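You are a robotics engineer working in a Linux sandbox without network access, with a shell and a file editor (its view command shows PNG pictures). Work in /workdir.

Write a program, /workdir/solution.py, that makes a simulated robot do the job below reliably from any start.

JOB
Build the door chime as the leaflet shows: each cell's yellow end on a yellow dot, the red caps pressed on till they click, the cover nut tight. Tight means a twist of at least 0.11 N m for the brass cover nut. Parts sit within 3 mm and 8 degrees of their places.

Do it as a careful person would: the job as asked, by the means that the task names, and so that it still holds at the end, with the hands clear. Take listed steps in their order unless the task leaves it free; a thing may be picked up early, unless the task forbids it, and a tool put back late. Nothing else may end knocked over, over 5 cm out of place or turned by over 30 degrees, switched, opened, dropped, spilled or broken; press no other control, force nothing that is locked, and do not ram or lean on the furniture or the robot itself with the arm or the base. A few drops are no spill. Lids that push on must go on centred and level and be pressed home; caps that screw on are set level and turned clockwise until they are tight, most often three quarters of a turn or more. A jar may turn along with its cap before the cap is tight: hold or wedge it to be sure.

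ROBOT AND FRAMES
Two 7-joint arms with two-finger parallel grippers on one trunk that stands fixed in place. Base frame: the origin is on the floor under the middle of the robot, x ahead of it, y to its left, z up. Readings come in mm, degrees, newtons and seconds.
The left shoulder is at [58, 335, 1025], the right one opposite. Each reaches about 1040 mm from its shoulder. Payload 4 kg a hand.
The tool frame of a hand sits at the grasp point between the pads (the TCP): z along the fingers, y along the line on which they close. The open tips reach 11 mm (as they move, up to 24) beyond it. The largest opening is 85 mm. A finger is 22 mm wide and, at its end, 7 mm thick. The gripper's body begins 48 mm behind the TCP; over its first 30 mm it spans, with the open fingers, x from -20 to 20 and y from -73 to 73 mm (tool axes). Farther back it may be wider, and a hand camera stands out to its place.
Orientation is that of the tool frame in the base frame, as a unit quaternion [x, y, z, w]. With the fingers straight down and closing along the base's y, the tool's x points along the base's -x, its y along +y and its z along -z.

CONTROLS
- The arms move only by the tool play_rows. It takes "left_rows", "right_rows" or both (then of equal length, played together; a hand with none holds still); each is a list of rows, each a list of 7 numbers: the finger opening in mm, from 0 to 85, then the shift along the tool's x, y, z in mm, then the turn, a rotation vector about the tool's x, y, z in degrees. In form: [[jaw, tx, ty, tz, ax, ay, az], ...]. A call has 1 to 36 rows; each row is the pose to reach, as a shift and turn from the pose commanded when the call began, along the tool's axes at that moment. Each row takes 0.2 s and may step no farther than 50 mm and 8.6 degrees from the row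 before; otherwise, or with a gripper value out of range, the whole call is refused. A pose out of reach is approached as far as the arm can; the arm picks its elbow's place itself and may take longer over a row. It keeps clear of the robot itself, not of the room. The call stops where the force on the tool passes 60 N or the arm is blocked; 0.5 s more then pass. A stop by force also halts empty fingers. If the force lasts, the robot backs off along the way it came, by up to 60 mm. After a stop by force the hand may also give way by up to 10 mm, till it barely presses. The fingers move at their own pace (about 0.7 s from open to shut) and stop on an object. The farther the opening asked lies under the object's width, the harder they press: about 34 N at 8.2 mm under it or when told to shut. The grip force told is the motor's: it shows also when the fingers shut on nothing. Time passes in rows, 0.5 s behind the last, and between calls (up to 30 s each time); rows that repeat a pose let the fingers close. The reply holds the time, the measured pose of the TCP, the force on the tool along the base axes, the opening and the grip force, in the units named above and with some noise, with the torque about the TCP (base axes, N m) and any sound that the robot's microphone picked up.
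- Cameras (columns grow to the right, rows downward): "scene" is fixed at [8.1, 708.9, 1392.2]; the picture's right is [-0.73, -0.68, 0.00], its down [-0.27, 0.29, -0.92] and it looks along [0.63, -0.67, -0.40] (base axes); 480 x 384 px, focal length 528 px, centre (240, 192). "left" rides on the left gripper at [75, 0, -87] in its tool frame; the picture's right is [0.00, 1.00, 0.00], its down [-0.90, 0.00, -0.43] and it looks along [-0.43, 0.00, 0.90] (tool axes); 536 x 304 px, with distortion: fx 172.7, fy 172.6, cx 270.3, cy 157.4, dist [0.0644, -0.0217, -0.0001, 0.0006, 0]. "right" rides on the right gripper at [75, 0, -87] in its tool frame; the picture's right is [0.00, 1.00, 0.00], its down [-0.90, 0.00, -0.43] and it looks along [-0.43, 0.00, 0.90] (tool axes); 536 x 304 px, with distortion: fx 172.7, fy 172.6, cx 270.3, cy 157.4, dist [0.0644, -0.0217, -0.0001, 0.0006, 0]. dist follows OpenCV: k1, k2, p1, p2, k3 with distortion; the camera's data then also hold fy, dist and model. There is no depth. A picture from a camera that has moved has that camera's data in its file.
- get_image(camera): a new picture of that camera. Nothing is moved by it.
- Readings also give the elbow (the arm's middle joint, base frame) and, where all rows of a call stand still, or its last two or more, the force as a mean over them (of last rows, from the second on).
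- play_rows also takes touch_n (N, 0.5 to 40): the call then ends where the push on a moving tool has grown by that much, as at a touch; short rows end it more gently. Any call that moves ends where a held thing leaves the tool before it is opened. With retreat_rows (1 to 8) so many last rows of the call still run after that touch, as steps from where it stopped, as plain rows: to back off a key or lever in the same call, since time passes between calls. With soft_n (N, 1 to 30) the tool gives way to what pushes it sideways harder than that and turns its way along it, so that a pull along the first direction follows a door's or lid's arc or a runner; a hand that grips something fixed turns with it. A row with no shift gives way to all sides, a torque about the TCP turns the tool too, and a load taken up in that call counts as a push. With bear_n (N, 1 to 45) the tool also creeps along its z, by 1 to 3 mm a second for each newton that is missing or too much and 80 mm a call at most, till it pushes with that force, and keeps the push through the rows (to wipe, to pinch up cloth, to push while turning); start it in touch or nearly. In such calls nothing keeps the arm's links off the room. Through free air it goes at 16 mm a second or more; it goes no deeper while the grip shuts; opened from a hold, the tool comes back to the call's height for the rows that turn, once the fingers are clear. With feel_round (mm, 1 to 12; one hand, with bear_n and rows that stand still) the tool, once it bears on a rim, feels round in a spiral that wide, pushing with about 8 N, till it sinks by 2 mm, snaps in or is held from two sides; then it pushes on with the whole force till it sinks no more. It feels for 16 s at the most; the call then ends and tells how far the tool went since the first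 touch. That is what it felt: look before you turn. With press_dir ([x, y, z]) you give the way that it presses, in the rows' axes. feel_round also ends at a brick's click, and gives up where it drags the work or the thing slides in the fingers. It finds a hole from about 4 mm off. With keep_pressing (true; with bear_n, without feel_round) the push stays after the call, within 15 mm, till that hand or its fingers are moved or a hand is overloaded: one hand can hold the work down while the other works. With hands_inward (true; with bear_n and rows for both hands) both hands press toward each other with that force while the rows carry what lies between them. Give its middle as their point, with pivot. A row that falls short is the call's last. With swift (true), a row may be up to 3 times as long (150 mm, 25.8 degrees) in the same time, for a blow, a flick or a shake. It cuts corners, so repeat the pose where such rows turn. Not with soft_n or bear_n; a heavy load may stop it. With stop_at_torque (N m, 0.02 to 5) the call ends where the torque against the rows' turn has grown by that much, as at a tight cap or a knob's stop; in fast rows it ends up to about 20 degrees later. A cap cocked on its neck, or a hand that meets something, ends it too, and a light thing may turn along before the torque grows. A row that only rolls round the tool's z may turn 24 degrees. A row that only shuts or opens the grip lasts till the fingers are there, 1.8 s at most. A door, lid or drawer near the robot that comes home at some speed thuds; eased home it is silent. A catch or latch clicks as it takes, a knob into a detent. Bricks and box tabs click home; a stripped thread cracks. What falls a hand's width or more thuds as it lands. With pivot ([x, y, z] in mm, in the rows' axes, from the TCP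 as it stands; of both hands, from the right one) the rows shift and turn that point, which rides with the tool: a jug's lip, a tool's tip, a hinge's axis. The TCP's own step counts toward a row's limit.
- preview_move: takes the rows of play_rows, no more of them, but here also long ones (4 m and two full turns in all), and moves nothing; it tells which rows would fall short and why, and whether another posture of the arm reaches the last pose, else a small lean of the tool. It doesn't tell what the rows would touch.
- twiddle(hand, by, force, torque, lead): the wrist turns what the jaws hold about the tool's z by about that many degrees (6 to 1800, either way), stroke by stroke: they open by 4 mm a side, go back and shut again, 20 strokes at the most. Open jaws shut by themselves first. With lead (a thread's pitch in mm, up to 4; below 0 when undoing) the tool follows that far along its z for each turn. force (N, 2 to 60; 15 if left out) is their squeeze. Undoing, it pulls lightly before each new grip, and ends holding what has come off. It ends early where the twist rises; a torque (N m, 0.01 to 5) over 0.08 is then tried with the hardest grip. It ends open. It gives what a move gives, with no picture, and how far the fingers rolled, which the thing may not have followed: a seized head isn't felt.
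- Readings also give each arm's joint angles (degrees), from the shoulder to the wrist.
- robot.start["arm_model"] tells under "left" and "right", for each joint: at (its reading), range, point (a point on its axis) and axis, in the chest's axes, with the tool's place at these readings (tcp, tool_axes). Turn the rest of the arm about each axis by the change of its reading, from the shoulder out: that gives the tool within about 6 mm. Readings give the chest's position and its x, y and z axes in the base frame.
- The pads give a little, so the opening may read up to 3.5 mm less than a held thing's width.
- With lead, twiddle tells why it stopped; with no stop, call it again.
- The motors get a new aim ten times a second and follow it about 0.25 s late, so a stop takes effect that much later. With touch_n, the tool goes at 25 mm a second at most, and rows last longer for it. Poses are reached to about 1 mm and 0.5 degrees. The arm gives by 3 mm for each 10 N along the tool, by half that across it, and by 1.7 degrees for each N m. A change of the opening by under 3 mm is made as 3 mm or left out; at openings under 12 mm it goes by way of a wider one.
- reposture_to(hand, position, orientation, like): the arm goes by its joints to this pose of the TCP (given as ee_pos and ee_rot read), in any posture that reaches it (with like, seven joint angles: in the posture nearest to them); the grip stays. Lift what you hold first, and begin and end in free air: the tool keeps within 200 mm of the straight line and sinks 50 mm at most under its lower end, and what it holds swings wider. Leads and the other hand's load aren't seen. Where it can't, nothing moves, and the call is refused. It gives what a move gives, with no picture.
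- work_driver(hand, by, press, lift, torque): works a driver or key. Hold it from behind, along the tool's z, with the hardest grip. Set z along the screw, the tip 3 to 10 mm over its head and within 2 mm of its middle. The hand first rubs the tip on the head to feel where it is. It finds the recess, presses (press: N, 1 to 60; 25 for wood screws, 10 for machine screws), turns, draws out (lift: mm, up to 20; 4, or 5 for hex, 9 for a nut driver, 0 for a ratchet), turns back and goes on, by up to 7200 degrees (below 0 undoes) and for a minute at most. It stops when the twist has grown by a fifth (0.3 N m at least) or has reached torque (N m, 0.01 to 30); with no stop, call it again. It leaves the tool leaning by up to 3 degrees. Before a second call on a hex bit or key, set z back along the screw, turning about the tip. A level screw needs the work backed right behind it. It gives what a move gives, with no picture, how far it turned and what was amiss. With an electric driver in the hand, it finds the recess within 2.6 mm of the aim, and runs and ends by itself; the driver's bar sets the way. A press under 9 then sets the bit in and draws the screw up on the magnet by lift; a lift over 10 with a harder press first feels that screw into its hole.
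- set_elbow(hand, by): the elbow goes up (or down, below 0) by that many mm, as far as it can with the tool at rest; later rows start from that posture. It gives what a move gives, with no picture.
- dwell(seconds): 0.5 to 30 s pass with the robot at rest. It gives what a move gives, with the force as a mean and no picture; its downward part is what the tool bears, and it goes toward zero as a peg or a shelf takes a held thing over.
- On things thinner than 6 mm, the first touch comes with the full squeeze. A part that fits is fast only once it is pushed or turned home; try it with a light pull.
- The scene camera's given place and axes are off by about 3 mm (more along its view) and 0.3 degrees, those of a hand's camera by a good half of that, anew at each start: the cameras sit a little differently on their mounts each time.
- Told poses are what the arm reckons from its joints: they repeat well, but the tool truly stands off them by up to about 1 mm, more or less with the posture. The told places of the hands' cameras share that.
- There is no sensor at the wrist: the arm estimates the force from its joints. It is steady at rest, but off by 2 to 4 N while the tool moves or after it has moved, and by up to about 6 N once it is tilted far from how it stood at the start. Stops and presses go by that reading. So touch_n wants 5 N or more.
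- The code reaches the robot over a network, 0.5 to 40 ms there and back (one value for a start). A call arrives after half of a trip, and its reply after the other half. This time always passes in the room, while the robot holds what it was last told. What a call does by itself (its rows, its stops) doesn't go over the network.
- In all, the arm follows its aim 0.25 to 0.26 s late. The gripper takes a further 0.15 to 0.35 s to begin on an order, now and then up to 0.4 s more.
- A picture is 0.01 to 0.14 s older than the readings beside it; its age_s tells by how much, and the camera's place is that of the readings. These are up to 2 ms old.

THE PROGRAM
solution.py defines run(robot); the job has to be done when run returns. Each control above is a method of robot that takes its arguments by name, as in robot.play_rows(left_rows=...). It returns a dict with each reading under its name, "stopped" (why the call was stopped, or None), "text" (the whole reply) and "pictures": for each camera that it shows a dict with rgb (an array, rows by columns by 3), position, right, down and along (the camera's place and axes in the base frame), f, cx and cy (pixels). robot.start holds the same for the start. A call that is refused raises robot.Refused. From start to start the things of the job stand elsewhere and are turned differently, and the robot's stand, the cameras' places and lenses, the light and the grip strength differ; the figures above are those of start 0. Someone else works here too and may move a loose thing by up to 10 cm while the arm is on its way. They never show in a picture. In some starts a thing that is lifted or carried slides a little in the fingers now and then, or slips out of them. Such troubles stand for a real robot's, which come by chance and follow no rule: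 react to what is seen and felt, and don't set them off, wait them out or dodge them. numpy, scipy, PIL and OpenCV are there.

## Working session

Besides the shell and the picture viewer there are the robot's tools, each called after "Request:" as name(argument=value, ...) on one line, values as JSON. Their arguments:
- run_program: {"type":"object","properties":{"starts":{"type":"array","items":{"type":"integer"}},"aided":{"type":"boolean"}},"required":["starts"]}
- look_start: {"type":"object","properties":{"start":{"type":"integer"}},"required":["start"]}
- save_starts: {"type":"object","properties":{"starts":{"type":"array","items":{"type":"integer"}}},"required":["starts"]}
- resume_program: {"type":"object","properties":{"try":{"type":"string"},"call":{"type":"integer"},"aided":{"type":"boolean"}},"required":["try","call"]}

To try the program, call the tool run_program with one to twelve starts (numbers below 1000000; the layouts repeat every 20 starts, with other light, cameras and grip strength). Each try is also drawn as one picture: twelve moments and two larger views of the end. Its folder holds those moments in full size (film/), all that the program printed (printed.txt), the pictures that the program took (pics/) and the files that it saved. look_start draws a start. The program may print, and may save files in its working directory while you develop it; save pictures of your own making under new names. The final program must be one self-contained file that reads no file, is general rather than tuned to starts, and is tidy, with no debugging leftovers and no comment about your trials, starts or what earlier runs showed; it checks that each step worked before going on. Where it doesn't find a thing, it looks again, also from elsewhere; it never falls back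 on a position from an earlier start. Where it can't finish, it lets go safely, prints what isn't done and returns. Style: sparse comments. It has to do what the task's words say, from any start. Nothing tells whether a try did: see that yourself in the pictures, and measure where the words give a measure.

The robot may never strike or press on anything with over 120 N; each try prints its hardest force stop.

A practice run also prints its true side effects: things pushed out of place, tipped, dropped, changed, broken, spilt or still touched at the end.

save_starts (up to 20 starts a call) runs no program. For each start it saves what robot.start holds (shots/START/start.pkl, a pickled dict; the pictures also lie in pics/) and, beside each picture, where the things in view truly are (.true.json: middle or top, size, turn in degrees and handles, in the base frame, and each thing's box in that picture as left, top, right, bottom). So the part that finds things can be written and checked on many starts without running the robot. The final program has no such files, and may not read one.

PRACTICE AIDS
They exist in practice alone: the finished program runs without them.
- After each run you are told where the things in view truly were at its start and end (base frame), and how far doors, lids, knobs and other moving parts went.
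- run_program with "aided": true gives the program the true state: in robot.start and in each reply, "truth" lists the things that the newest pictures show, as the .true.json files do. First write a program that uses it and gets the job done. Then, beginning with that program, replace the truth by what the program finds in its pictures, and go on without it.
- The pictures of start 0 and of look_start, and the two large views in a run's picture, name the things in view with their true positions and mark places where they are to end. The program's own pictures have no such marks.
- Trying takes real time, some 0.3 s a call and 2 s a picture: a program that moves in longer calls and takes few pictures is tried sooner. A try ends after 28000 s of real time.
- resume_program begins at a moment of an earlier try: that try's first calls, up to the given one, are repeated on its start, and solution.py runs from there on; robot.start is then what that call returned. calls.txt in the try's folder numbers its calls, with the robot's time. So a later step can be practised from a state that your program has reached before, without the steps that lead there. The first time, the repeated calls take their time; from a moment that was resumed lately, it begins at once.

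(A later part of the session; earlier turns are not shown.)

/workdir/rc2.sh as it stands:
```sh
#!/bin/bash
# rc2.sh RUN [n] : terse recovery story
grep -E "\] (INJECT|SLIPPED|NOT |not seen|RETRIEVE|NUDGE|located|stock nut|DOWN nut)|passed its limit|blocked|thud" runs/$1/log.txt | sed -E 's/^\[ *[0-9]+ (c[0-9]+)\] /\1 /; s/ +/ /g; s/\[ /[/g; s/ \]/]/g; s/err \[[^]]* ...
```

Request:
run_program(starts=[0,1,2,3,4,5,6,7,8,10], aided=true)

```text
start 0: the program ran to its end; ended at 756 s after 423 calls; force stops 0; side effects: none; picture: runs/031_start0/film.png
truly, at the start (base frame, mm): rubber grommet middle [520.0, 269.0, 910.0], turned 10.0 degrees; green chime cell middle [626.0, 267.0, 917.0], turned -90.0 degrees; rubber grommet middle [568.0, 309.0, 910.0], turned -64.0 degrees; green chime cell middle [626.0, 222.0, 917.0], turned -90.0 degrees; rubber grommet middle [483.0, 90.0, 910.0], turned 18.0 degrees; green chime cell middle [626.0, 177.0, 917.0], turned -90.0 degrees; rubber grommet middle [481.0, 35.0, 910.0], turned 32.0 degrees; green chime cell middle [626.0, 132.0, 917.0], turned -90.0 degrees; long tone bar middle [592.0, -294.0, 919.0], turned -103.0 degrees; short tone bar middle [542.0, -283.0, 919.0], turned -103.0 degrees; blue cell clamp middle [495.0, -272.0, 921.0], turned -103.0 degrees; striker coil middle [663.0, -235.0, 920.0], turned -175.0 degrees; brown chime cover middle [783.0, -275.0, 930.0], turned -90.0 degrees; red push cap middle [690.0, 348.0, 911.0], turned -69.0 degrees; red push cap middle [466.0, -29.0, 911.0], turned 54.0 degrees; red push cap middle [496.0, 203.0, 911.0], turned 36.0 degrees
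truly, at the end (base frame, mm): 
Stopped: no coil was found. Not done: fit 1 x cover, fit 1 x long bar, fit 1 x short bar, fit 1 x coil, fit 4 x cap, fit 4 x grommet, fit 1 x nut, tighten the nut.

start 1: the program ran to its end; ended at 1228 s after 664 calls; force stops 0; side effects: none; picture: runs/031_start1/film.png
truly, at the start (base frame, mm): rubber grommet middle [442.0, 126.0, 910.0], turned -56.0 degrees; green chime cell middle [519.0, 209.0, 917.0], turned -91.0 degrees; rubber grommet middle [368.0, 5.0, 910.0], turned -29.0 degrees; green chime cell middle [518.0, 164.0, 917.0], turned -91.0 degrees; rubber grommet middle [386.0, 97.0, 910.0], turned 101.0 degrees; green chime cell middle [518.0, 119.0, 917.0], turned -91.0 degrees; rubber grommet middle [379.0, 158.0, 910.0], turned 21.0 degrees; green chime cell middle [517.0, 74.0, 917.0], turned -91.0 degrees; long tone bar middle [496.0, -344.0, 919.0], turned -94.0 degrees; short tone bar middle [445.0, -341.0, 919.0], turned -94.0 degrees; blue cell clamp middle [397.0, -338.0, 921.0], turned -94.0 degrees; striker coil middle [560.0, -252.0, 920.0], turned 41.0 degrees; brown chime cover middle [683.0, -333.0, 930.0], turned -89.0 degrees; red push cap middle [384.0, -31.0, 911.0], turned -37.0 degrees; red push cap middle [486.0, 273.0, 911.0], turned -145.0 degrees; red push cap middle [457.0, 77.0, 911.0], turned -60.0 degrees
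truly, at the end (base frame, mm): green chime cell middle [475.0, -92.0, 923.0], turned 90.0 degrees; green chime cell middle [475.0, -36.0, 923.0], turned 90.0 degrees; green chime cell middle [474.0, -8.0, 923.0], turned -90.0 degrees; green chime cell middle [475.0, -64.0, 923.0], turned -90.0 degrees; long tone bar middle [519.0, -80.0, 931.0], turned -90.0 degrees; short tone bar middle [429.0, -79.0, 931.0], turned -90.0 degrees; blue cell clamp middle [475.0, -49.0, 935.0], turned -90.0 degrees; striker coil middle [474.0, -170.0, 928.0], turned 90.0 degrees; brown chime cover middle [474.0, -79.0, 938.0], turned -90.0 degrees; red push cap middle [519.0, -136.0, 939.0], turned -36.0 degrees; red push cap middle [429.0, -119.0, 939.0], turned -160.0 degrees; red push cap middle [519.0, -24.0, 939.0], turned -59.0 degrees; red push cap middle [429.0, -39.0, 939.0], turned -143.0 degrees; brass cover nut middle [474.0, -137.0, 959.0], turned 152.0 degrees; brass latch bolt middle [418.0, 340.0, 919.0], turned -90.0 degrees; steel thumb nut middle [418.0, 399.0, 912.0], turned -90.0 degrees
The chime is built.

start 2: the program ran to its end; ended at 1222 s after 647 calls; force stops 0; side effects: none; picture: runs/031_start2/film.png
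truly, at the start (base frame, mm): rubber grommet middle [408.0, 123.0, 910.0], turned 49.0 degrees; green chime cell middle [476.0, 204.0, 917.0], turned -80.0 degrees; rubber grommet middle [441.0, 258.0, 910.0], turned 112.0 degrees; green chime cell middle [484.0, 159.0, 917.0], turned -80.0 degrees; rubber grommet middle [367.0, -54.0, 910.0], turned -108.0 degrees; green chime cell middle [492.0, 115.0, 917.0], turned -80.0 degrees; rubber grommet middle [384.0, -174.0, 910.0], turned -119.0 degrees; green chime cell middle [500.0, 71.0, 917.0], turned -80.0 degrees; long tone bar middle [517.0, -323.0, 919.0], turned -85.0 degrees; short tone bar middle [466.0, -327.0, 919.0], turned -85.0 degrees; blue cell clamp middle [418.0, -331.0, 921.0], turned -85.0 degrees; striker coil middle [569.0, -354.0, 920.0], turned -4.0 degrees; brown chime cover middle [676.0, -343.0, 930.0], turned -84.0 degrees; red push cap middle [574.0, 292.0, 911.0], turned -98.0 degrees; red push cap middle [387.0, 39.0, 911.0], turned -4.0 degrees; red push cap middle [409.0, 160.0, 911.0], turned 31.0 degrees
truly, at the end (base frame, mm): green chime cell middle [474.0, -98.0, 923.0], turned 90.0 degrees; green chime cell middle [473.0, -70.0, 923.0], turned -90.0 degrees; green chime cell middle [474.0, -14.0, 923.0], turned -90.0 degrees; green chime cell middle [474.0, -42.0, 923.0], turned 90.0 degrees; long tone bar middle [519.0, -85.0, 931.0], turned -90.0 degrees; short tone bar middle [428.0, -85.0, 931.0], turned -90.0 degrees; blue cell clamp middle [474.0, -55.0, 935.0], turned -90.0 degrees; striker coil middle [474.0, -175.0, 928.0], turned 90.0 degrees; brown chime cover middle [474.0, -85.0, 938.0], turned -90.0 degrees; red push cap middle [429.0, -125.0, 939.0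], turned -127.0 degrees; red push cap middle [518.0, -29.0, 939.0], turned -5.0 degrees; red push cap middle [519.0, -141.0, 939.0], turned 31.0 degrees; red push cap middle [428.0, -45.0, 939.0], turned -21.0 degrees; brass cover nut middle [474.0, -143.0, 959.0], turned -139.0 degrees; brass latch bolt middle [418.0, 340.0, 919.0], turned -90.0 degrees; steel thumb nut middle [418.0, 399.0, 912.0], turned -90.0 degrees
The chime is built.

start 3: the program ran to its end; ended at 1364 s after 729 calls; force stops 0; side effects: none; picture: runs/031_start3/film.png
truly, at the start (base frame, mm): rubber grommet middle [369.0, 26.0, 910.0], turned -118.0 degrees; green chime cell middle [526.0, 217.0, 917.0], turned -90.0 degrees; rubber grommet middle [442.0, 216.0, 910.0], turned -164.0 degrees; green chime cell middle [526.0, 172.0, 917.0], turned -90.0 degrees; rubber grommet middle [484.0, 272.0, 910.0], turned -141.0 degrees; green chime cell middle [526.0, 127.0, 917.0], turned -90.0 degrees; rubber grommet middle [384.0, 75.0, 910.0], turned -35.0 degrees; green chime cell middle [526.0, 82.0, 917.0], turned -90.0 degrees; long tone bar middle [489.0, -328.0, 919.0], turned -97.0 degrees; short tone bar middle [438.0, -322.0, 919.0], turned -97.0 degrees; blue cell clamp middle [390.0, -317.0, 921.0], turned -97.0 degrees; striker coil middle [559.0, -274.0, 920.0], turned 98.0 degrees; brown chime cover middle [674.0, -335.0, 930.0], turned -89.0 degrees; red push cap middle [415.0, 154.0, 911.0], turned 124.0 degrees; red push cap middle [382.0, 144.0, 911.0], turned 11.0 degrees; red push cap middle [427.0, 69.0, 911.0], turned -139.0 degrees
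truly, at the end (base frame, mm): green chime cell middle [473.0, -41.0, 923.0], turned 90.0 degrees; green chime cell middle [472.0, -69.0, 923.0], turned -90.0 degrees; green chime cell middle [473.0, -97.0, 923.0], turned 90.0 degrees; green chime cell middle [473.0, -13.0, 923.0], turned -90.0 degrees; long tone bar middle [517.0, -85.0, 931.0], turned -90.0 degrees; short tone bar middle [427.0, -85.0, 931.0], turned -90.0 degrees; blue cell clamp middle [473.0, -55.0, 935.0], turned -90.0 degrees; striker coil middle [471.0, -175.0, 928.0], turned 90.0 degrees; brown chime cover middle [471.0, -85.0, 938.0], turned -90.0 degrees; red push cap middle [427.0, -125.0, 939.0], turned 113.0 degrees; red push cap middle [427.0, -45.0, 939.0], turned 11.0 degrees; red push cap middle [517.0, -29.0, 939.0], turned -139.0 degrees; red push cap middle [517.0, -141.0, 939.0], turned -112.0 degrees; brass cover nut middle [472.0, -143.0, 959.0], turned 172.0 degrees; brass latch bolt middle [418.0, 340.0, 919.0], turned -90.0 degrees; steel thumb nut middle [418.0, 399.0, 912.0], turned -90.0 degrees
The chime is built.

start 4: the program ran to its end; ended at 1106 s after 633 calls; force stops 0; side effects: none; picture: runs/031_start4/film.png
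truly, at the start (base frame, mm): rubber grommet middle [389.0, 36.0, 910.0], turned -134.0 degrees; green chime cell middle [499.0, 176.0, 917.0], turned -82.0 degrees; rubber grommet middle [383.0, -75.0, 910.0], turned 28.0 degrees; green chime cell middle [505.0, 131.0, 917.0], turned -82.0 degrees; rubber grommet middle [434.0, 68.0, 910.0], turned 109.0 degrees; green chime cell middle [512.0, 87.0, 917.0], turned -82.0 degrees; rubber grommet middle [433.0, 18.0, 910.0], turned -75.0 degrees; green chime cell middle [518.0, 42.0, 917.0], turned -82.0 degrees; long tone bar middle [506.0, -388.0, 919.0], turned -103.0 degrees; short tone bar middle [456.0, -376.0, 919.0], turned -103.0 degrees; blue cell clamp middle [409.0, -365.0, 921.0], turned -103.0 degrees; striker coil middle [580.0, -357.0, 920.0], turned -3.0 degrees; brown chime cover middle [685.0, -389.0, 930.0], turned -89.0 degrees; red push cap middle [403.0, 151.0, 911.0], turned 163.0 degrees; red push cap middle [547.0, 230.0, 911.0], turned 142.0 degrees; red push cap middle [411.0, 220.0, 911.0], turned -17.0 degrees
truly, at the end (base frame, mm): green chime cell middle [475.0, -148.0, 923.0], turned 90.0 degrees; rubber grommet middle [519.0, -192.0, 924.0], turned 22.0 degrees; green chime cell middle [474.0, -64.0, 923.0], turned -90.0 degrees; green chime cell middle [475.0, -92.0, 923.0], turned 90.0 degrees; green chime cell middle [474.0, -120.0, 923.0], turned -90.0 degrees; long tone bar middle [501.0, -273.0, 932.0], turned -95.0 degrees; short tone bar middle [456.0, -378.0, 919.0], turned -104.0 degrees; blue cell clamp middle [474.0, -105.0, 935.0], turned -90.0 degrees; striker coil middle [474.0, -226.0, 928.0], turned -90.0 degrees; brown chime cover middle [686.0, -389.0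, 930.0], turned -90.0 degrees; red push cap middle [403.0, 151.0, 911.0], turned 163.0 degrees; red push cap middle [547.0, 230.0, 911.0], turned 142.0 degrees; red push cap middle [411.0, 220.0, 911.0], turned -17.0 degrees; brass cover nut middle [570.0, -421.0, 912.0], turned 47.0 degrees; brass latch bolt middle [418.0, 290.0, 919.0], turned -90.0 degrees; steel thumb nut middle [418.0, 349.0, 912.0], turned -90.0 degrees
Stopped: no long bar was found. Not done: fit 1 x cover, fit 1 x long bar, fit 1 x short bar, fit 4 x cap, fit 1 x nut, tighten the nut.

start 5: the program ran to its end; ended at 1648 s after 969 calls; force stops 0; side effects: none; picture: runs/031_start5/film.png
truly, at the start (base frame, mm): rubber grommet middle [371.0, 249.0, 910.0], turned -113.0 degrees; green chime cell middle [476.0, 217.0, 917.0], turned -90.0 degrees; rubber grommet middle [328.0, -148.0, 910.0], turned 48.0 degrees; green chime cell middle [476.0, 172.0, 917.0], turned -90.0 degrees; rubber grommet middle [397.0, 79.0, 910.0], turned -170.0 degrees; green chime cell middle [476.0, 127.0, 917.0], turned -90.0 degrees; rubber grommet middle [343.0, 62.0, 910.0], turned 178.0 degrees; green chime cell middle [476.0, 82.0, 917.0], turned -90.0 degrees; long tone bar middle [452.0, -333.0, 919.0], turned -85.0 degrees; short tone bar middle [401.0, -338.0, 919.0], turned -85.0 degrees; blue cell clamp middle [353.0, -342.0, 921.0], turned -85.0 degrees; striker coil middle [515.0, -272.0, 920.0], turned -167.0 degrees; brown chime cover middle [633.0, -325.0, 930.0], turned -90.0 degrees; red push cap middle [379.0, 185.0, 911.0], turned 94.0 degrees; red push cap middle [337.0, 278.0, 911.0], turned 169.0 degrees; red push cap middle [327.0, -224.0, 911.0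], turned 5.0 degrees
truly, at the end (base frame, mm): brown chime cover middle [423.0, -85.0, 938.0], turned -90.0 degrees; brass cover nut middle [444.0, -427.0, 916.0], turned 40.0 degrees; brass latch bolt middle [368.0, 340.0, 919.0], turned -90.0 degrees; black lock cover middle [453.0, 390.0, 920.0], turned -90.0 degrees; steel thumb nut middle [368.0, 399.0, 912.0], turned -90.0 degrees; bar rest middle [404.0, -337.0, 911.0], turned -85.0 degrees; cell rest middle [477.0, 156.0, 909.0], turned -86.0 degrees; key safe door middle [423.0, 604.0, 934.0], turned -90.0 degrees; guide book drawer middle [452.0, 450.0, 787.0], slid to 0.0 (shut 0.0, open 275.0); chime back plate middle [423.0, -84.0, 935.0], turned -90.0 degrees; key safe leaflet middle [617.0, 635.0, 1038.0], turned -90.0 degrees; door chime leaflet middle [622.0, 30.0, 1038.0], turned -90.0 degrees
truly, parts that move: guide book drawer slides from 0 (shut) to 275 (open) mm: 0 at the start, 0 to 0 on the way, 0 at the end; first aid drawer slides from 0 (shut) to 275 (open) mm: 0 at the start, 0 to 0 on the way, 0 at the end
Stopped: no nut was found. Not done: fit 1 x nut, tighten the nut.

start 6: the program ran to its end; ended at 1187 s after 641 calls; force stops 0; side effects: none; picture: runs/031_start6/film.png
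truly, at the start (base frame, mm): rubber grommet middle [325.0, 128.0, 910.0], turned 131.0 degrees; green chime cell middle [453.0, 317.0, 917.0], turned -84.0 degrees; rubber grommet middle [333.0, -96.0, 910.0], turned -36.0 degrees; green chime cell middle [458.0, 272.0, 917.0], turned -84.0 degrees; rubber grommet middle [603.0, 379.0, 910.0], turned 51.0 degrees; green chime cell middle [463.0, 227.0, 917.0], turned -84.0 degrees; rubber grommet middle [344.0, 342.0, 910.0], turned 20.0 degrees; green chime cell middle [468.0, 183.0, 917.0], turned -84.0 degrees; long tone bar middle [477.0, -242.0, 919.0], turned -88.0 degrees; short tone bar middle [426.0, -244.0, 919.0], turned -88.0 degrees; blue cell clamp middle [378.0, -246.0, 921.0], turned -88.0 degrees; striker coil middle [520.0, -225.0, 920.0], turned 0.0 degrees; brown chime cover middle [620.0, -217.0, 930.0], turned -86.0 degrees; red push cap middle [358.0, 408.0, 911.0], turned -149.0 degrees; red push cap middle [342.0, 184.0, 911.0], turned 159.0 degrees; red push cap middle [429.0, 378.0, 911.0], turned 84.0 degrees
truly, at the end (base frame, mm): green chime cell middle [426.0, 4.0, 923.0], turned 90.0 degrees; green chime cell middle [426.0, 32.0, 924.0], turned -90.0 degrees; green chime cell middle [425.0, 88.0, 923.0], turned -90.0 degrees; green chime cell middle [426.0, 60.0, 923.0], turned 90.0 degrees; long tone bar middle [470.0, 16.0, 931.0], turned -90.0 degrees; short tone bar middle [380.0, 17.0, 931.0], turned -90.0 degrees; blue cell clamp middle [425.0, 46.0, 935.0], turned -90.0 degrees; striker coil middle [426.0, -73.0, 928.0], turned 90.0 degrees; brown chime cover middle [426.0, 16.0, 938.0], turned -90.0 degrees; red push cap middle [381.0, 56.0, 939.0], turned -179.0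 degrees; red push cap middle [471.0, -40.0, 939.0], turned 158.0 degrees; red push cap middle [381.0, -24.0, 939.0], turned 54.0 degrees; red push cap middle [471.0, 72.0, 939.0], turned -175.0 degrees; brass cover nut middle [426.0, -42.0, 959.0], turned -105.0 degrees; brass latch bolt middle [368.0, 440.0, 919.0], turned -90.0 degrees; black lock cover middle [453.0, 490.0, 920.0], turned -90.0 degrees
The chime is built.

start 7: the program ran to its end; ended at 1356 s after 726 calls; force stops 0; side effects: none; picture: runs/031_start7/film.png
truly, at the start (base frame, mm): rubber grommet middle [680.0, 399.0, 910.0], turned 91.0 degrees; green chime cell middle [576.0, 318.0, 917.0], turned -90.0 degrees; rubber grommet middle [609.0, 371.0, 910.0], turned 14.0 degrees; green chime cell middle [576.0, 273.0, 917.0], turned -90.0 degrees; rubber grommet middle [428.0, 1.0, 910.0], turned 174.0 degrees; green chime cell middle [576.0, 228.0, 917.0], turned -90.0 degrees; rubber grommet middle [527.0, 368.0, 910.0], turned -160.0 degrees; green chime cell middle [576.0, 183.0, 917.0], turned -90.0 degrees; long tone bar middle [543.0, -215.0, 919.0], turned -96.0 degrees; short tone bar middle [492.0, -210.0, 919.0], turned -96.0 degrees; blue cell clamp middle [444.0, -205.0, 921.0], turned -96.0 degrees; striker coil middle [600.0, -275.0, 920.0], turned -5.0 degrees; brown chime cover middle [733.0, -225.0, 930.0], turned -90.0 degrees; red push cap middle [507.0, 245.0, 911.0], turned 133.0 degrees; red push cap middle [437.0, 285.0, 911.0], turned 131.0 degrees; red push cap middle [620.0, 429.0, 911.0], turned 155.0 degrees
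truly, at the end (base frame, mm): green chime cell middle [523.0, 8.0, 923.0], turned 90.0 degrees; green chime cell middle [522.0, 36.0, 923.0], turned -90.0 degrees; green chime cell middle [523.0, 64.0, 923.0], turned 90.0 degrees; green chime cell middle [523.0, 92.0, 923.0], turned -90.0 degrees; long tone bar middle [567.0, 20.0, 931.0], turned -90.0 degrees; short tone bar middle [477.0, 21.0, 931.0], turned -90.0 degrees; blue cell clamp middle [522.0, 50.0, 935.0], turned -90.0 degrees; striker coil middle [522.0, -70.0, 928.0], turned 90.0 degrees; brown chime cover middle [522.0, 21.0, 938.0], turned -90.0 degrees; red push cap middle [567.0, -35.0, 939.0], turned 133.0 degrees; red push cap middle [477.0, 61.0, 939.0], turned 116.0 degrees; red push cap middle [477.0, -19.0, 939.0], turned 123.0 degrees; red push cap middle [567.0, 77.0, 939.0], turned -21.0 degrees; brass cover nut middle [522.0, -37.0, 959.0], turned -157.0 degrees; brass latch bolt middle [468.0, 440.0, 919.0], turned -90.0 degrees; steel thumb nut middle [468.0, 499.0, 912.0], turned -90.0 degrees
The chime is built.

start 8: the program ran to its end; ended at 1231 s after 637 calls; force stops 0; side effects: none; picture: runs/031_start8/film.png
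truly, at the start (base frame, mm): rubber grommet middle [416.0, 278.0, 910.0], turned -44.0 degrees; green chime cell middle [576.0, 267.0, 917.0], turned -90.0 degrees; rubber grommet middle [432.0, -23.0, 910.0], turned -25.0 degrees; green chime cell middle [576.0, 222.0, 917.0], turned -90.0 degrees; rubber grommet middle [515.0, 336.0, 910.0], turned 2.0 degrees; green chime cell middle [576.0, 177.0, 917.0], turned -90.0 degrees; rubber grommet middle [439.0, 121.0, 910.0], turned -169.0 degrees; green chime cell middle [576.0, 132.0, 917.0], turned -90.0 degrees; long tone bar middle [564.0, -299.0, 919.0], turned -90.0 degrees; short tone bar middle [513.0, -299.0, 919.0], turned -90.0 degrees; blue cell clamp middle [465.0, -300.0, 921.0], turned -90.0 degrees; striker coil middle [623.0, -256.0, 920.0], turned 143.0 degrees; brown chime cover middle [734.0, -271.0, 930.0], turned -90.0 degrees; red push cap middle [509.0, 171.0, 911.0], turned 37.0 degrees; red push cap middle [484.0, 335.0, 911.0], turned 19.0 degrees; red push cap middle [431.0, 89.0, 911.0], turned 102.0 degrees
truly, at the end (base frame, mm): green chime cell middle [524.0, -17.0, 923.0], turned -90.0 degrees; green chime cell middle [524.0, 12.0, 923.0], turned 91.0 degrees; green chime cell middle [524.0, -44.0, 923.0], turned -90.0 degrees; green chime cell middle [523.0, 40.0, 923.0], turned -90.0 degrees; long tone bar middle [568.0, -32.0, 931.0], turned -90.0 degrees; short tone bar middle [479.0, -32.0, 931.0], turned -90.0 degrees; blue cell clamp middle [524.0, -2.0, 935.0], turned -90.0 degrees; striker coil middle [524.0, -122.0, 928.0], turned 90.0 degrees; brown chime cover middle [524.0, -33.0, 938.0], turned -90.0 degrees; red push cap middle [569.0, -88.0, 939.0], turned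 36.0 degrees; red push cap middle [478.0, 7.0, 939.0], turned 4.0 degrees; red push cap middle [568.0, 24.0, 939.0], turned 103.0 degrees; red push cap middle [479.0, -73.0, 939.0], turned -61.0 degrees; brass cover nut middle [524.0, -90.0, 959.0], turned -41.0 degrees; brass latch bolt middle [468.0, 390.0, 919.0], turned -90.0 degrees; steel thumb nut middle [468.0, 449.0, 912.0], turned -90.0 degrees
The chime is built.

start 10: the program ran to its end; ended at 1097 s after 559 calls; force stops 0; side effects: none; picture: runs/031_start10/film.png
truly, at the start (base frame, mm): rubber grommet middle [500.0, 172.0, 910.0], turned 26.0 degrees; green chime cell middle [564.0, 295.0, 917.0], turned -86.0 degrees; rubber grommet middle [660.0, 356.0, 910.0], turned -59.0 degrees; green chime cell middle [567.0, 250.0, 917.0], turned -86.0 degrees; rubber grommet middle [452.0, 318.0, 910.0], turned -78.0 degrees; green chime cell middle [571.0, 205.0, 917.0], turned -86.0 degrees; rubber grommet middle [507.0, 307.0, 910.0], turned 108.0 degrees; green chime cell middle [574.0, 160.0, 917.0], turned -86.0 degrees; long tone bar middle [547.0, -270.0, 919.0], turned -86.0 degrees; short tone bar middle [496.0, -274.0, 919.0], turned -86.0 degrees; blue cell clamp middle [448.0, -277.0, 921.0], turned -86.0 degrees; striker coil middle [619.0, -249.0, 920.0], turned 35.0 degrees; brown chime cover middle [733.0, -275.0, 930.0], turned -90.0 degrees; red push cap middle [484.0, 266.0, 911.0], turned 41.0 degrees; red push cap middle [426.0, 67.0, 911.0], turned 76.0 degrees; red push cap middle [652.0, 314.0, 911.0], turned -161.0 degrees
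truly, at the end (base frame, mm): green chime cell middle [524.0, -46.0, 923.0], turned 90.0 degrees; green chime cell middle [523.0, 38.0, 923.0], turned -90.0 degrees; green chime cell middle [522.0, -18.0, 923.0], turned -90.0 degrees; green chime cell middle [524.0, 10.0, 923.0], turned 90.0 degrees; long tone bar middle [568.0, -34.0, 931.0], turned -90.0 degrees; short tone bar middle [478.0, -34.0, 931.0], turned -90.0 degrees; blue cell clamp middle [523.0, -4.0, 935.0], turned -90.0 degrees; striker coil middle [524.0, -124.0, 928.0], turned 90.0 degrees; brown chime cover middle [523.0, -34.0, 938.0], turned -90.0 degrees; red push cap middle [478.0, 6.0, 939.0], turned 31.0 degrees; red push cap middle [568.0, 22.0, 939.0], turned 76.0 degrees; red push cap middle [478.0, -74.0, 939.0], turned -167.0 degrees; red push cap middle [568.0, -90.0, 939.0], turned -156.0 degrees; brass cover nut middle [523.0, -92.0, 959.0], turned 54.0 degrees; brass latch bolt middle [468.0, 390.0, 919.0], turned -90.0 degrees; steel thumb nut middle [468.0, 449.0, 912.0], turned -90.0 degrees
The chime is built.
```

```bash
cd /workdir; for s in 0 4 5; do echo "== $s"; ./rc2.sh 031_start$s 200 | tail -1 | cut -c1-900; done; for s in 1 2 3 6 7 8 10; do echo "== $s $(grep -c INJECT runs/031_start$s/log.txt) inj, $(grep -c RETRIEVE runs/031_start$s/log.txt) R, $(grep -c NUDGE runs/031_start$s/log.txt) N, $(grep -c 'leant\|blocked' runs/031_start$s/log.txt) bl"; done
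```

```text
== 0
INJ coil [200 42 72]|c264 loc 0.21 0.34 94 [654 -238 922] 177|
== 4
INJ grommet [-90 4.66 76]|c275 loc 0.29 0.62 49 [478 -42 943] 1.06|c283 loc 0.45 0.57 52 [478 -42 943] 0.59|c283 R 1.0 w14 t1.5 tip0.0|c300 loc 0.32 1.0 76 [418 88 909] 0.63|c396 loc 0.48 0.38 282 [505 -274 926] 3.34|c404 loc 0.56 0.42 313 [505 -273 929] 5.71|c404 R 3.06 w20 t-1.5 tip0.0|c418 loc 0.49 0.42 320 [504 -273 930] 6.25|c418 R 5.19 w20 t-1.5 tip0.0|c527 loc 0.12 0.46 302 [496 -277 930] 65|
== 5
INJ nut [347 43 53]|c721 loc 0.51 0.24 40 [442 -425 912] 2.8|c732 stock nut []|c741 stock nut []|c776 loc 0.24 0.26 24 [364 342 922] 90|c786 loc 0.74 0.3 54 [442 -425 912] 1.24|c794 loc 0.66 0.28 49 [442 -425 916] 179|c804 stock nut []|c813 stock nut []|c838 loc 0.4 0.42 32 [444 -428 913] 90|c846 loc 0.69 0.36 64 [442 -425 911] 0.63|c846 R 1.0 w22 t4.0 tip0.0|c860 loc 0.74 0.19 34 [442 -426 916] 178|c880 loc 0.71 0.25 45 [441 -426 916] 178|c891 stock nut []|c900 stock nut []|c935 loc 0.51 0.19 34 [371 337 926] 4.07|c945 loc 0.45 0.5 41 [443 -427 914] 90|c953 loc 0.67 0.36 64 [442 -426 911] 1.92|c953 R 3.46 w22 t4.0 tip0.0|c967 loc 0.71 0.28 49 [442 -426 912] 0.89|
== 1 5 inj, 1 R, 0 N, 0 bl
== 2 3 inj, 5 R, 0 N, 0 bl
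== 3 6 inj, 6 R, 0 N, 0 bl
== 6 5 inj, 3 R, 0 N, 0 bl
== 7 8 inj, 4 R, 0 N, 0 bl
== 8 4 inj, 3 R, 0 N, 3 bl
== 10 1 inj, 2 R, 0 N, 0 bl
```

```bash
cd /workdir && cat build.sh && wc -l src/* && ls runs | tail -20
```

```text
#!/bin/bash
# ./build.sh [final] [extra.py]
cd /workdir
if [ "$1" = final ]; then cat src/a_*.py src/b_*.py src/c_*.py src/d_*.py | grep -v '#D$' | sed -E 's/^    (.*)  #F$/\1/' > solution.py
else cat src/a_*.py src/b_*.py src/c_*.py src/d_*.py src/z_debug.py $@ > solution.py; fi
python3 -m py_compile solution.py && wc -l solution.py
  292 src/a_vision.py
  336 src/b_parts.py
  189 src/c_hand.py
  811 src/d_job.py
   47 src/z_debug.py
 1675 total
030_start46
030_start47
030_start48
030_start49
030_start50
030_start51
030_start52
030_start53
030_start54
030_start55
031_start0
031_start1
031_start10
031_start2
031_start3
031_start4
031_start5
031_start6
031_start7
031_start8
```

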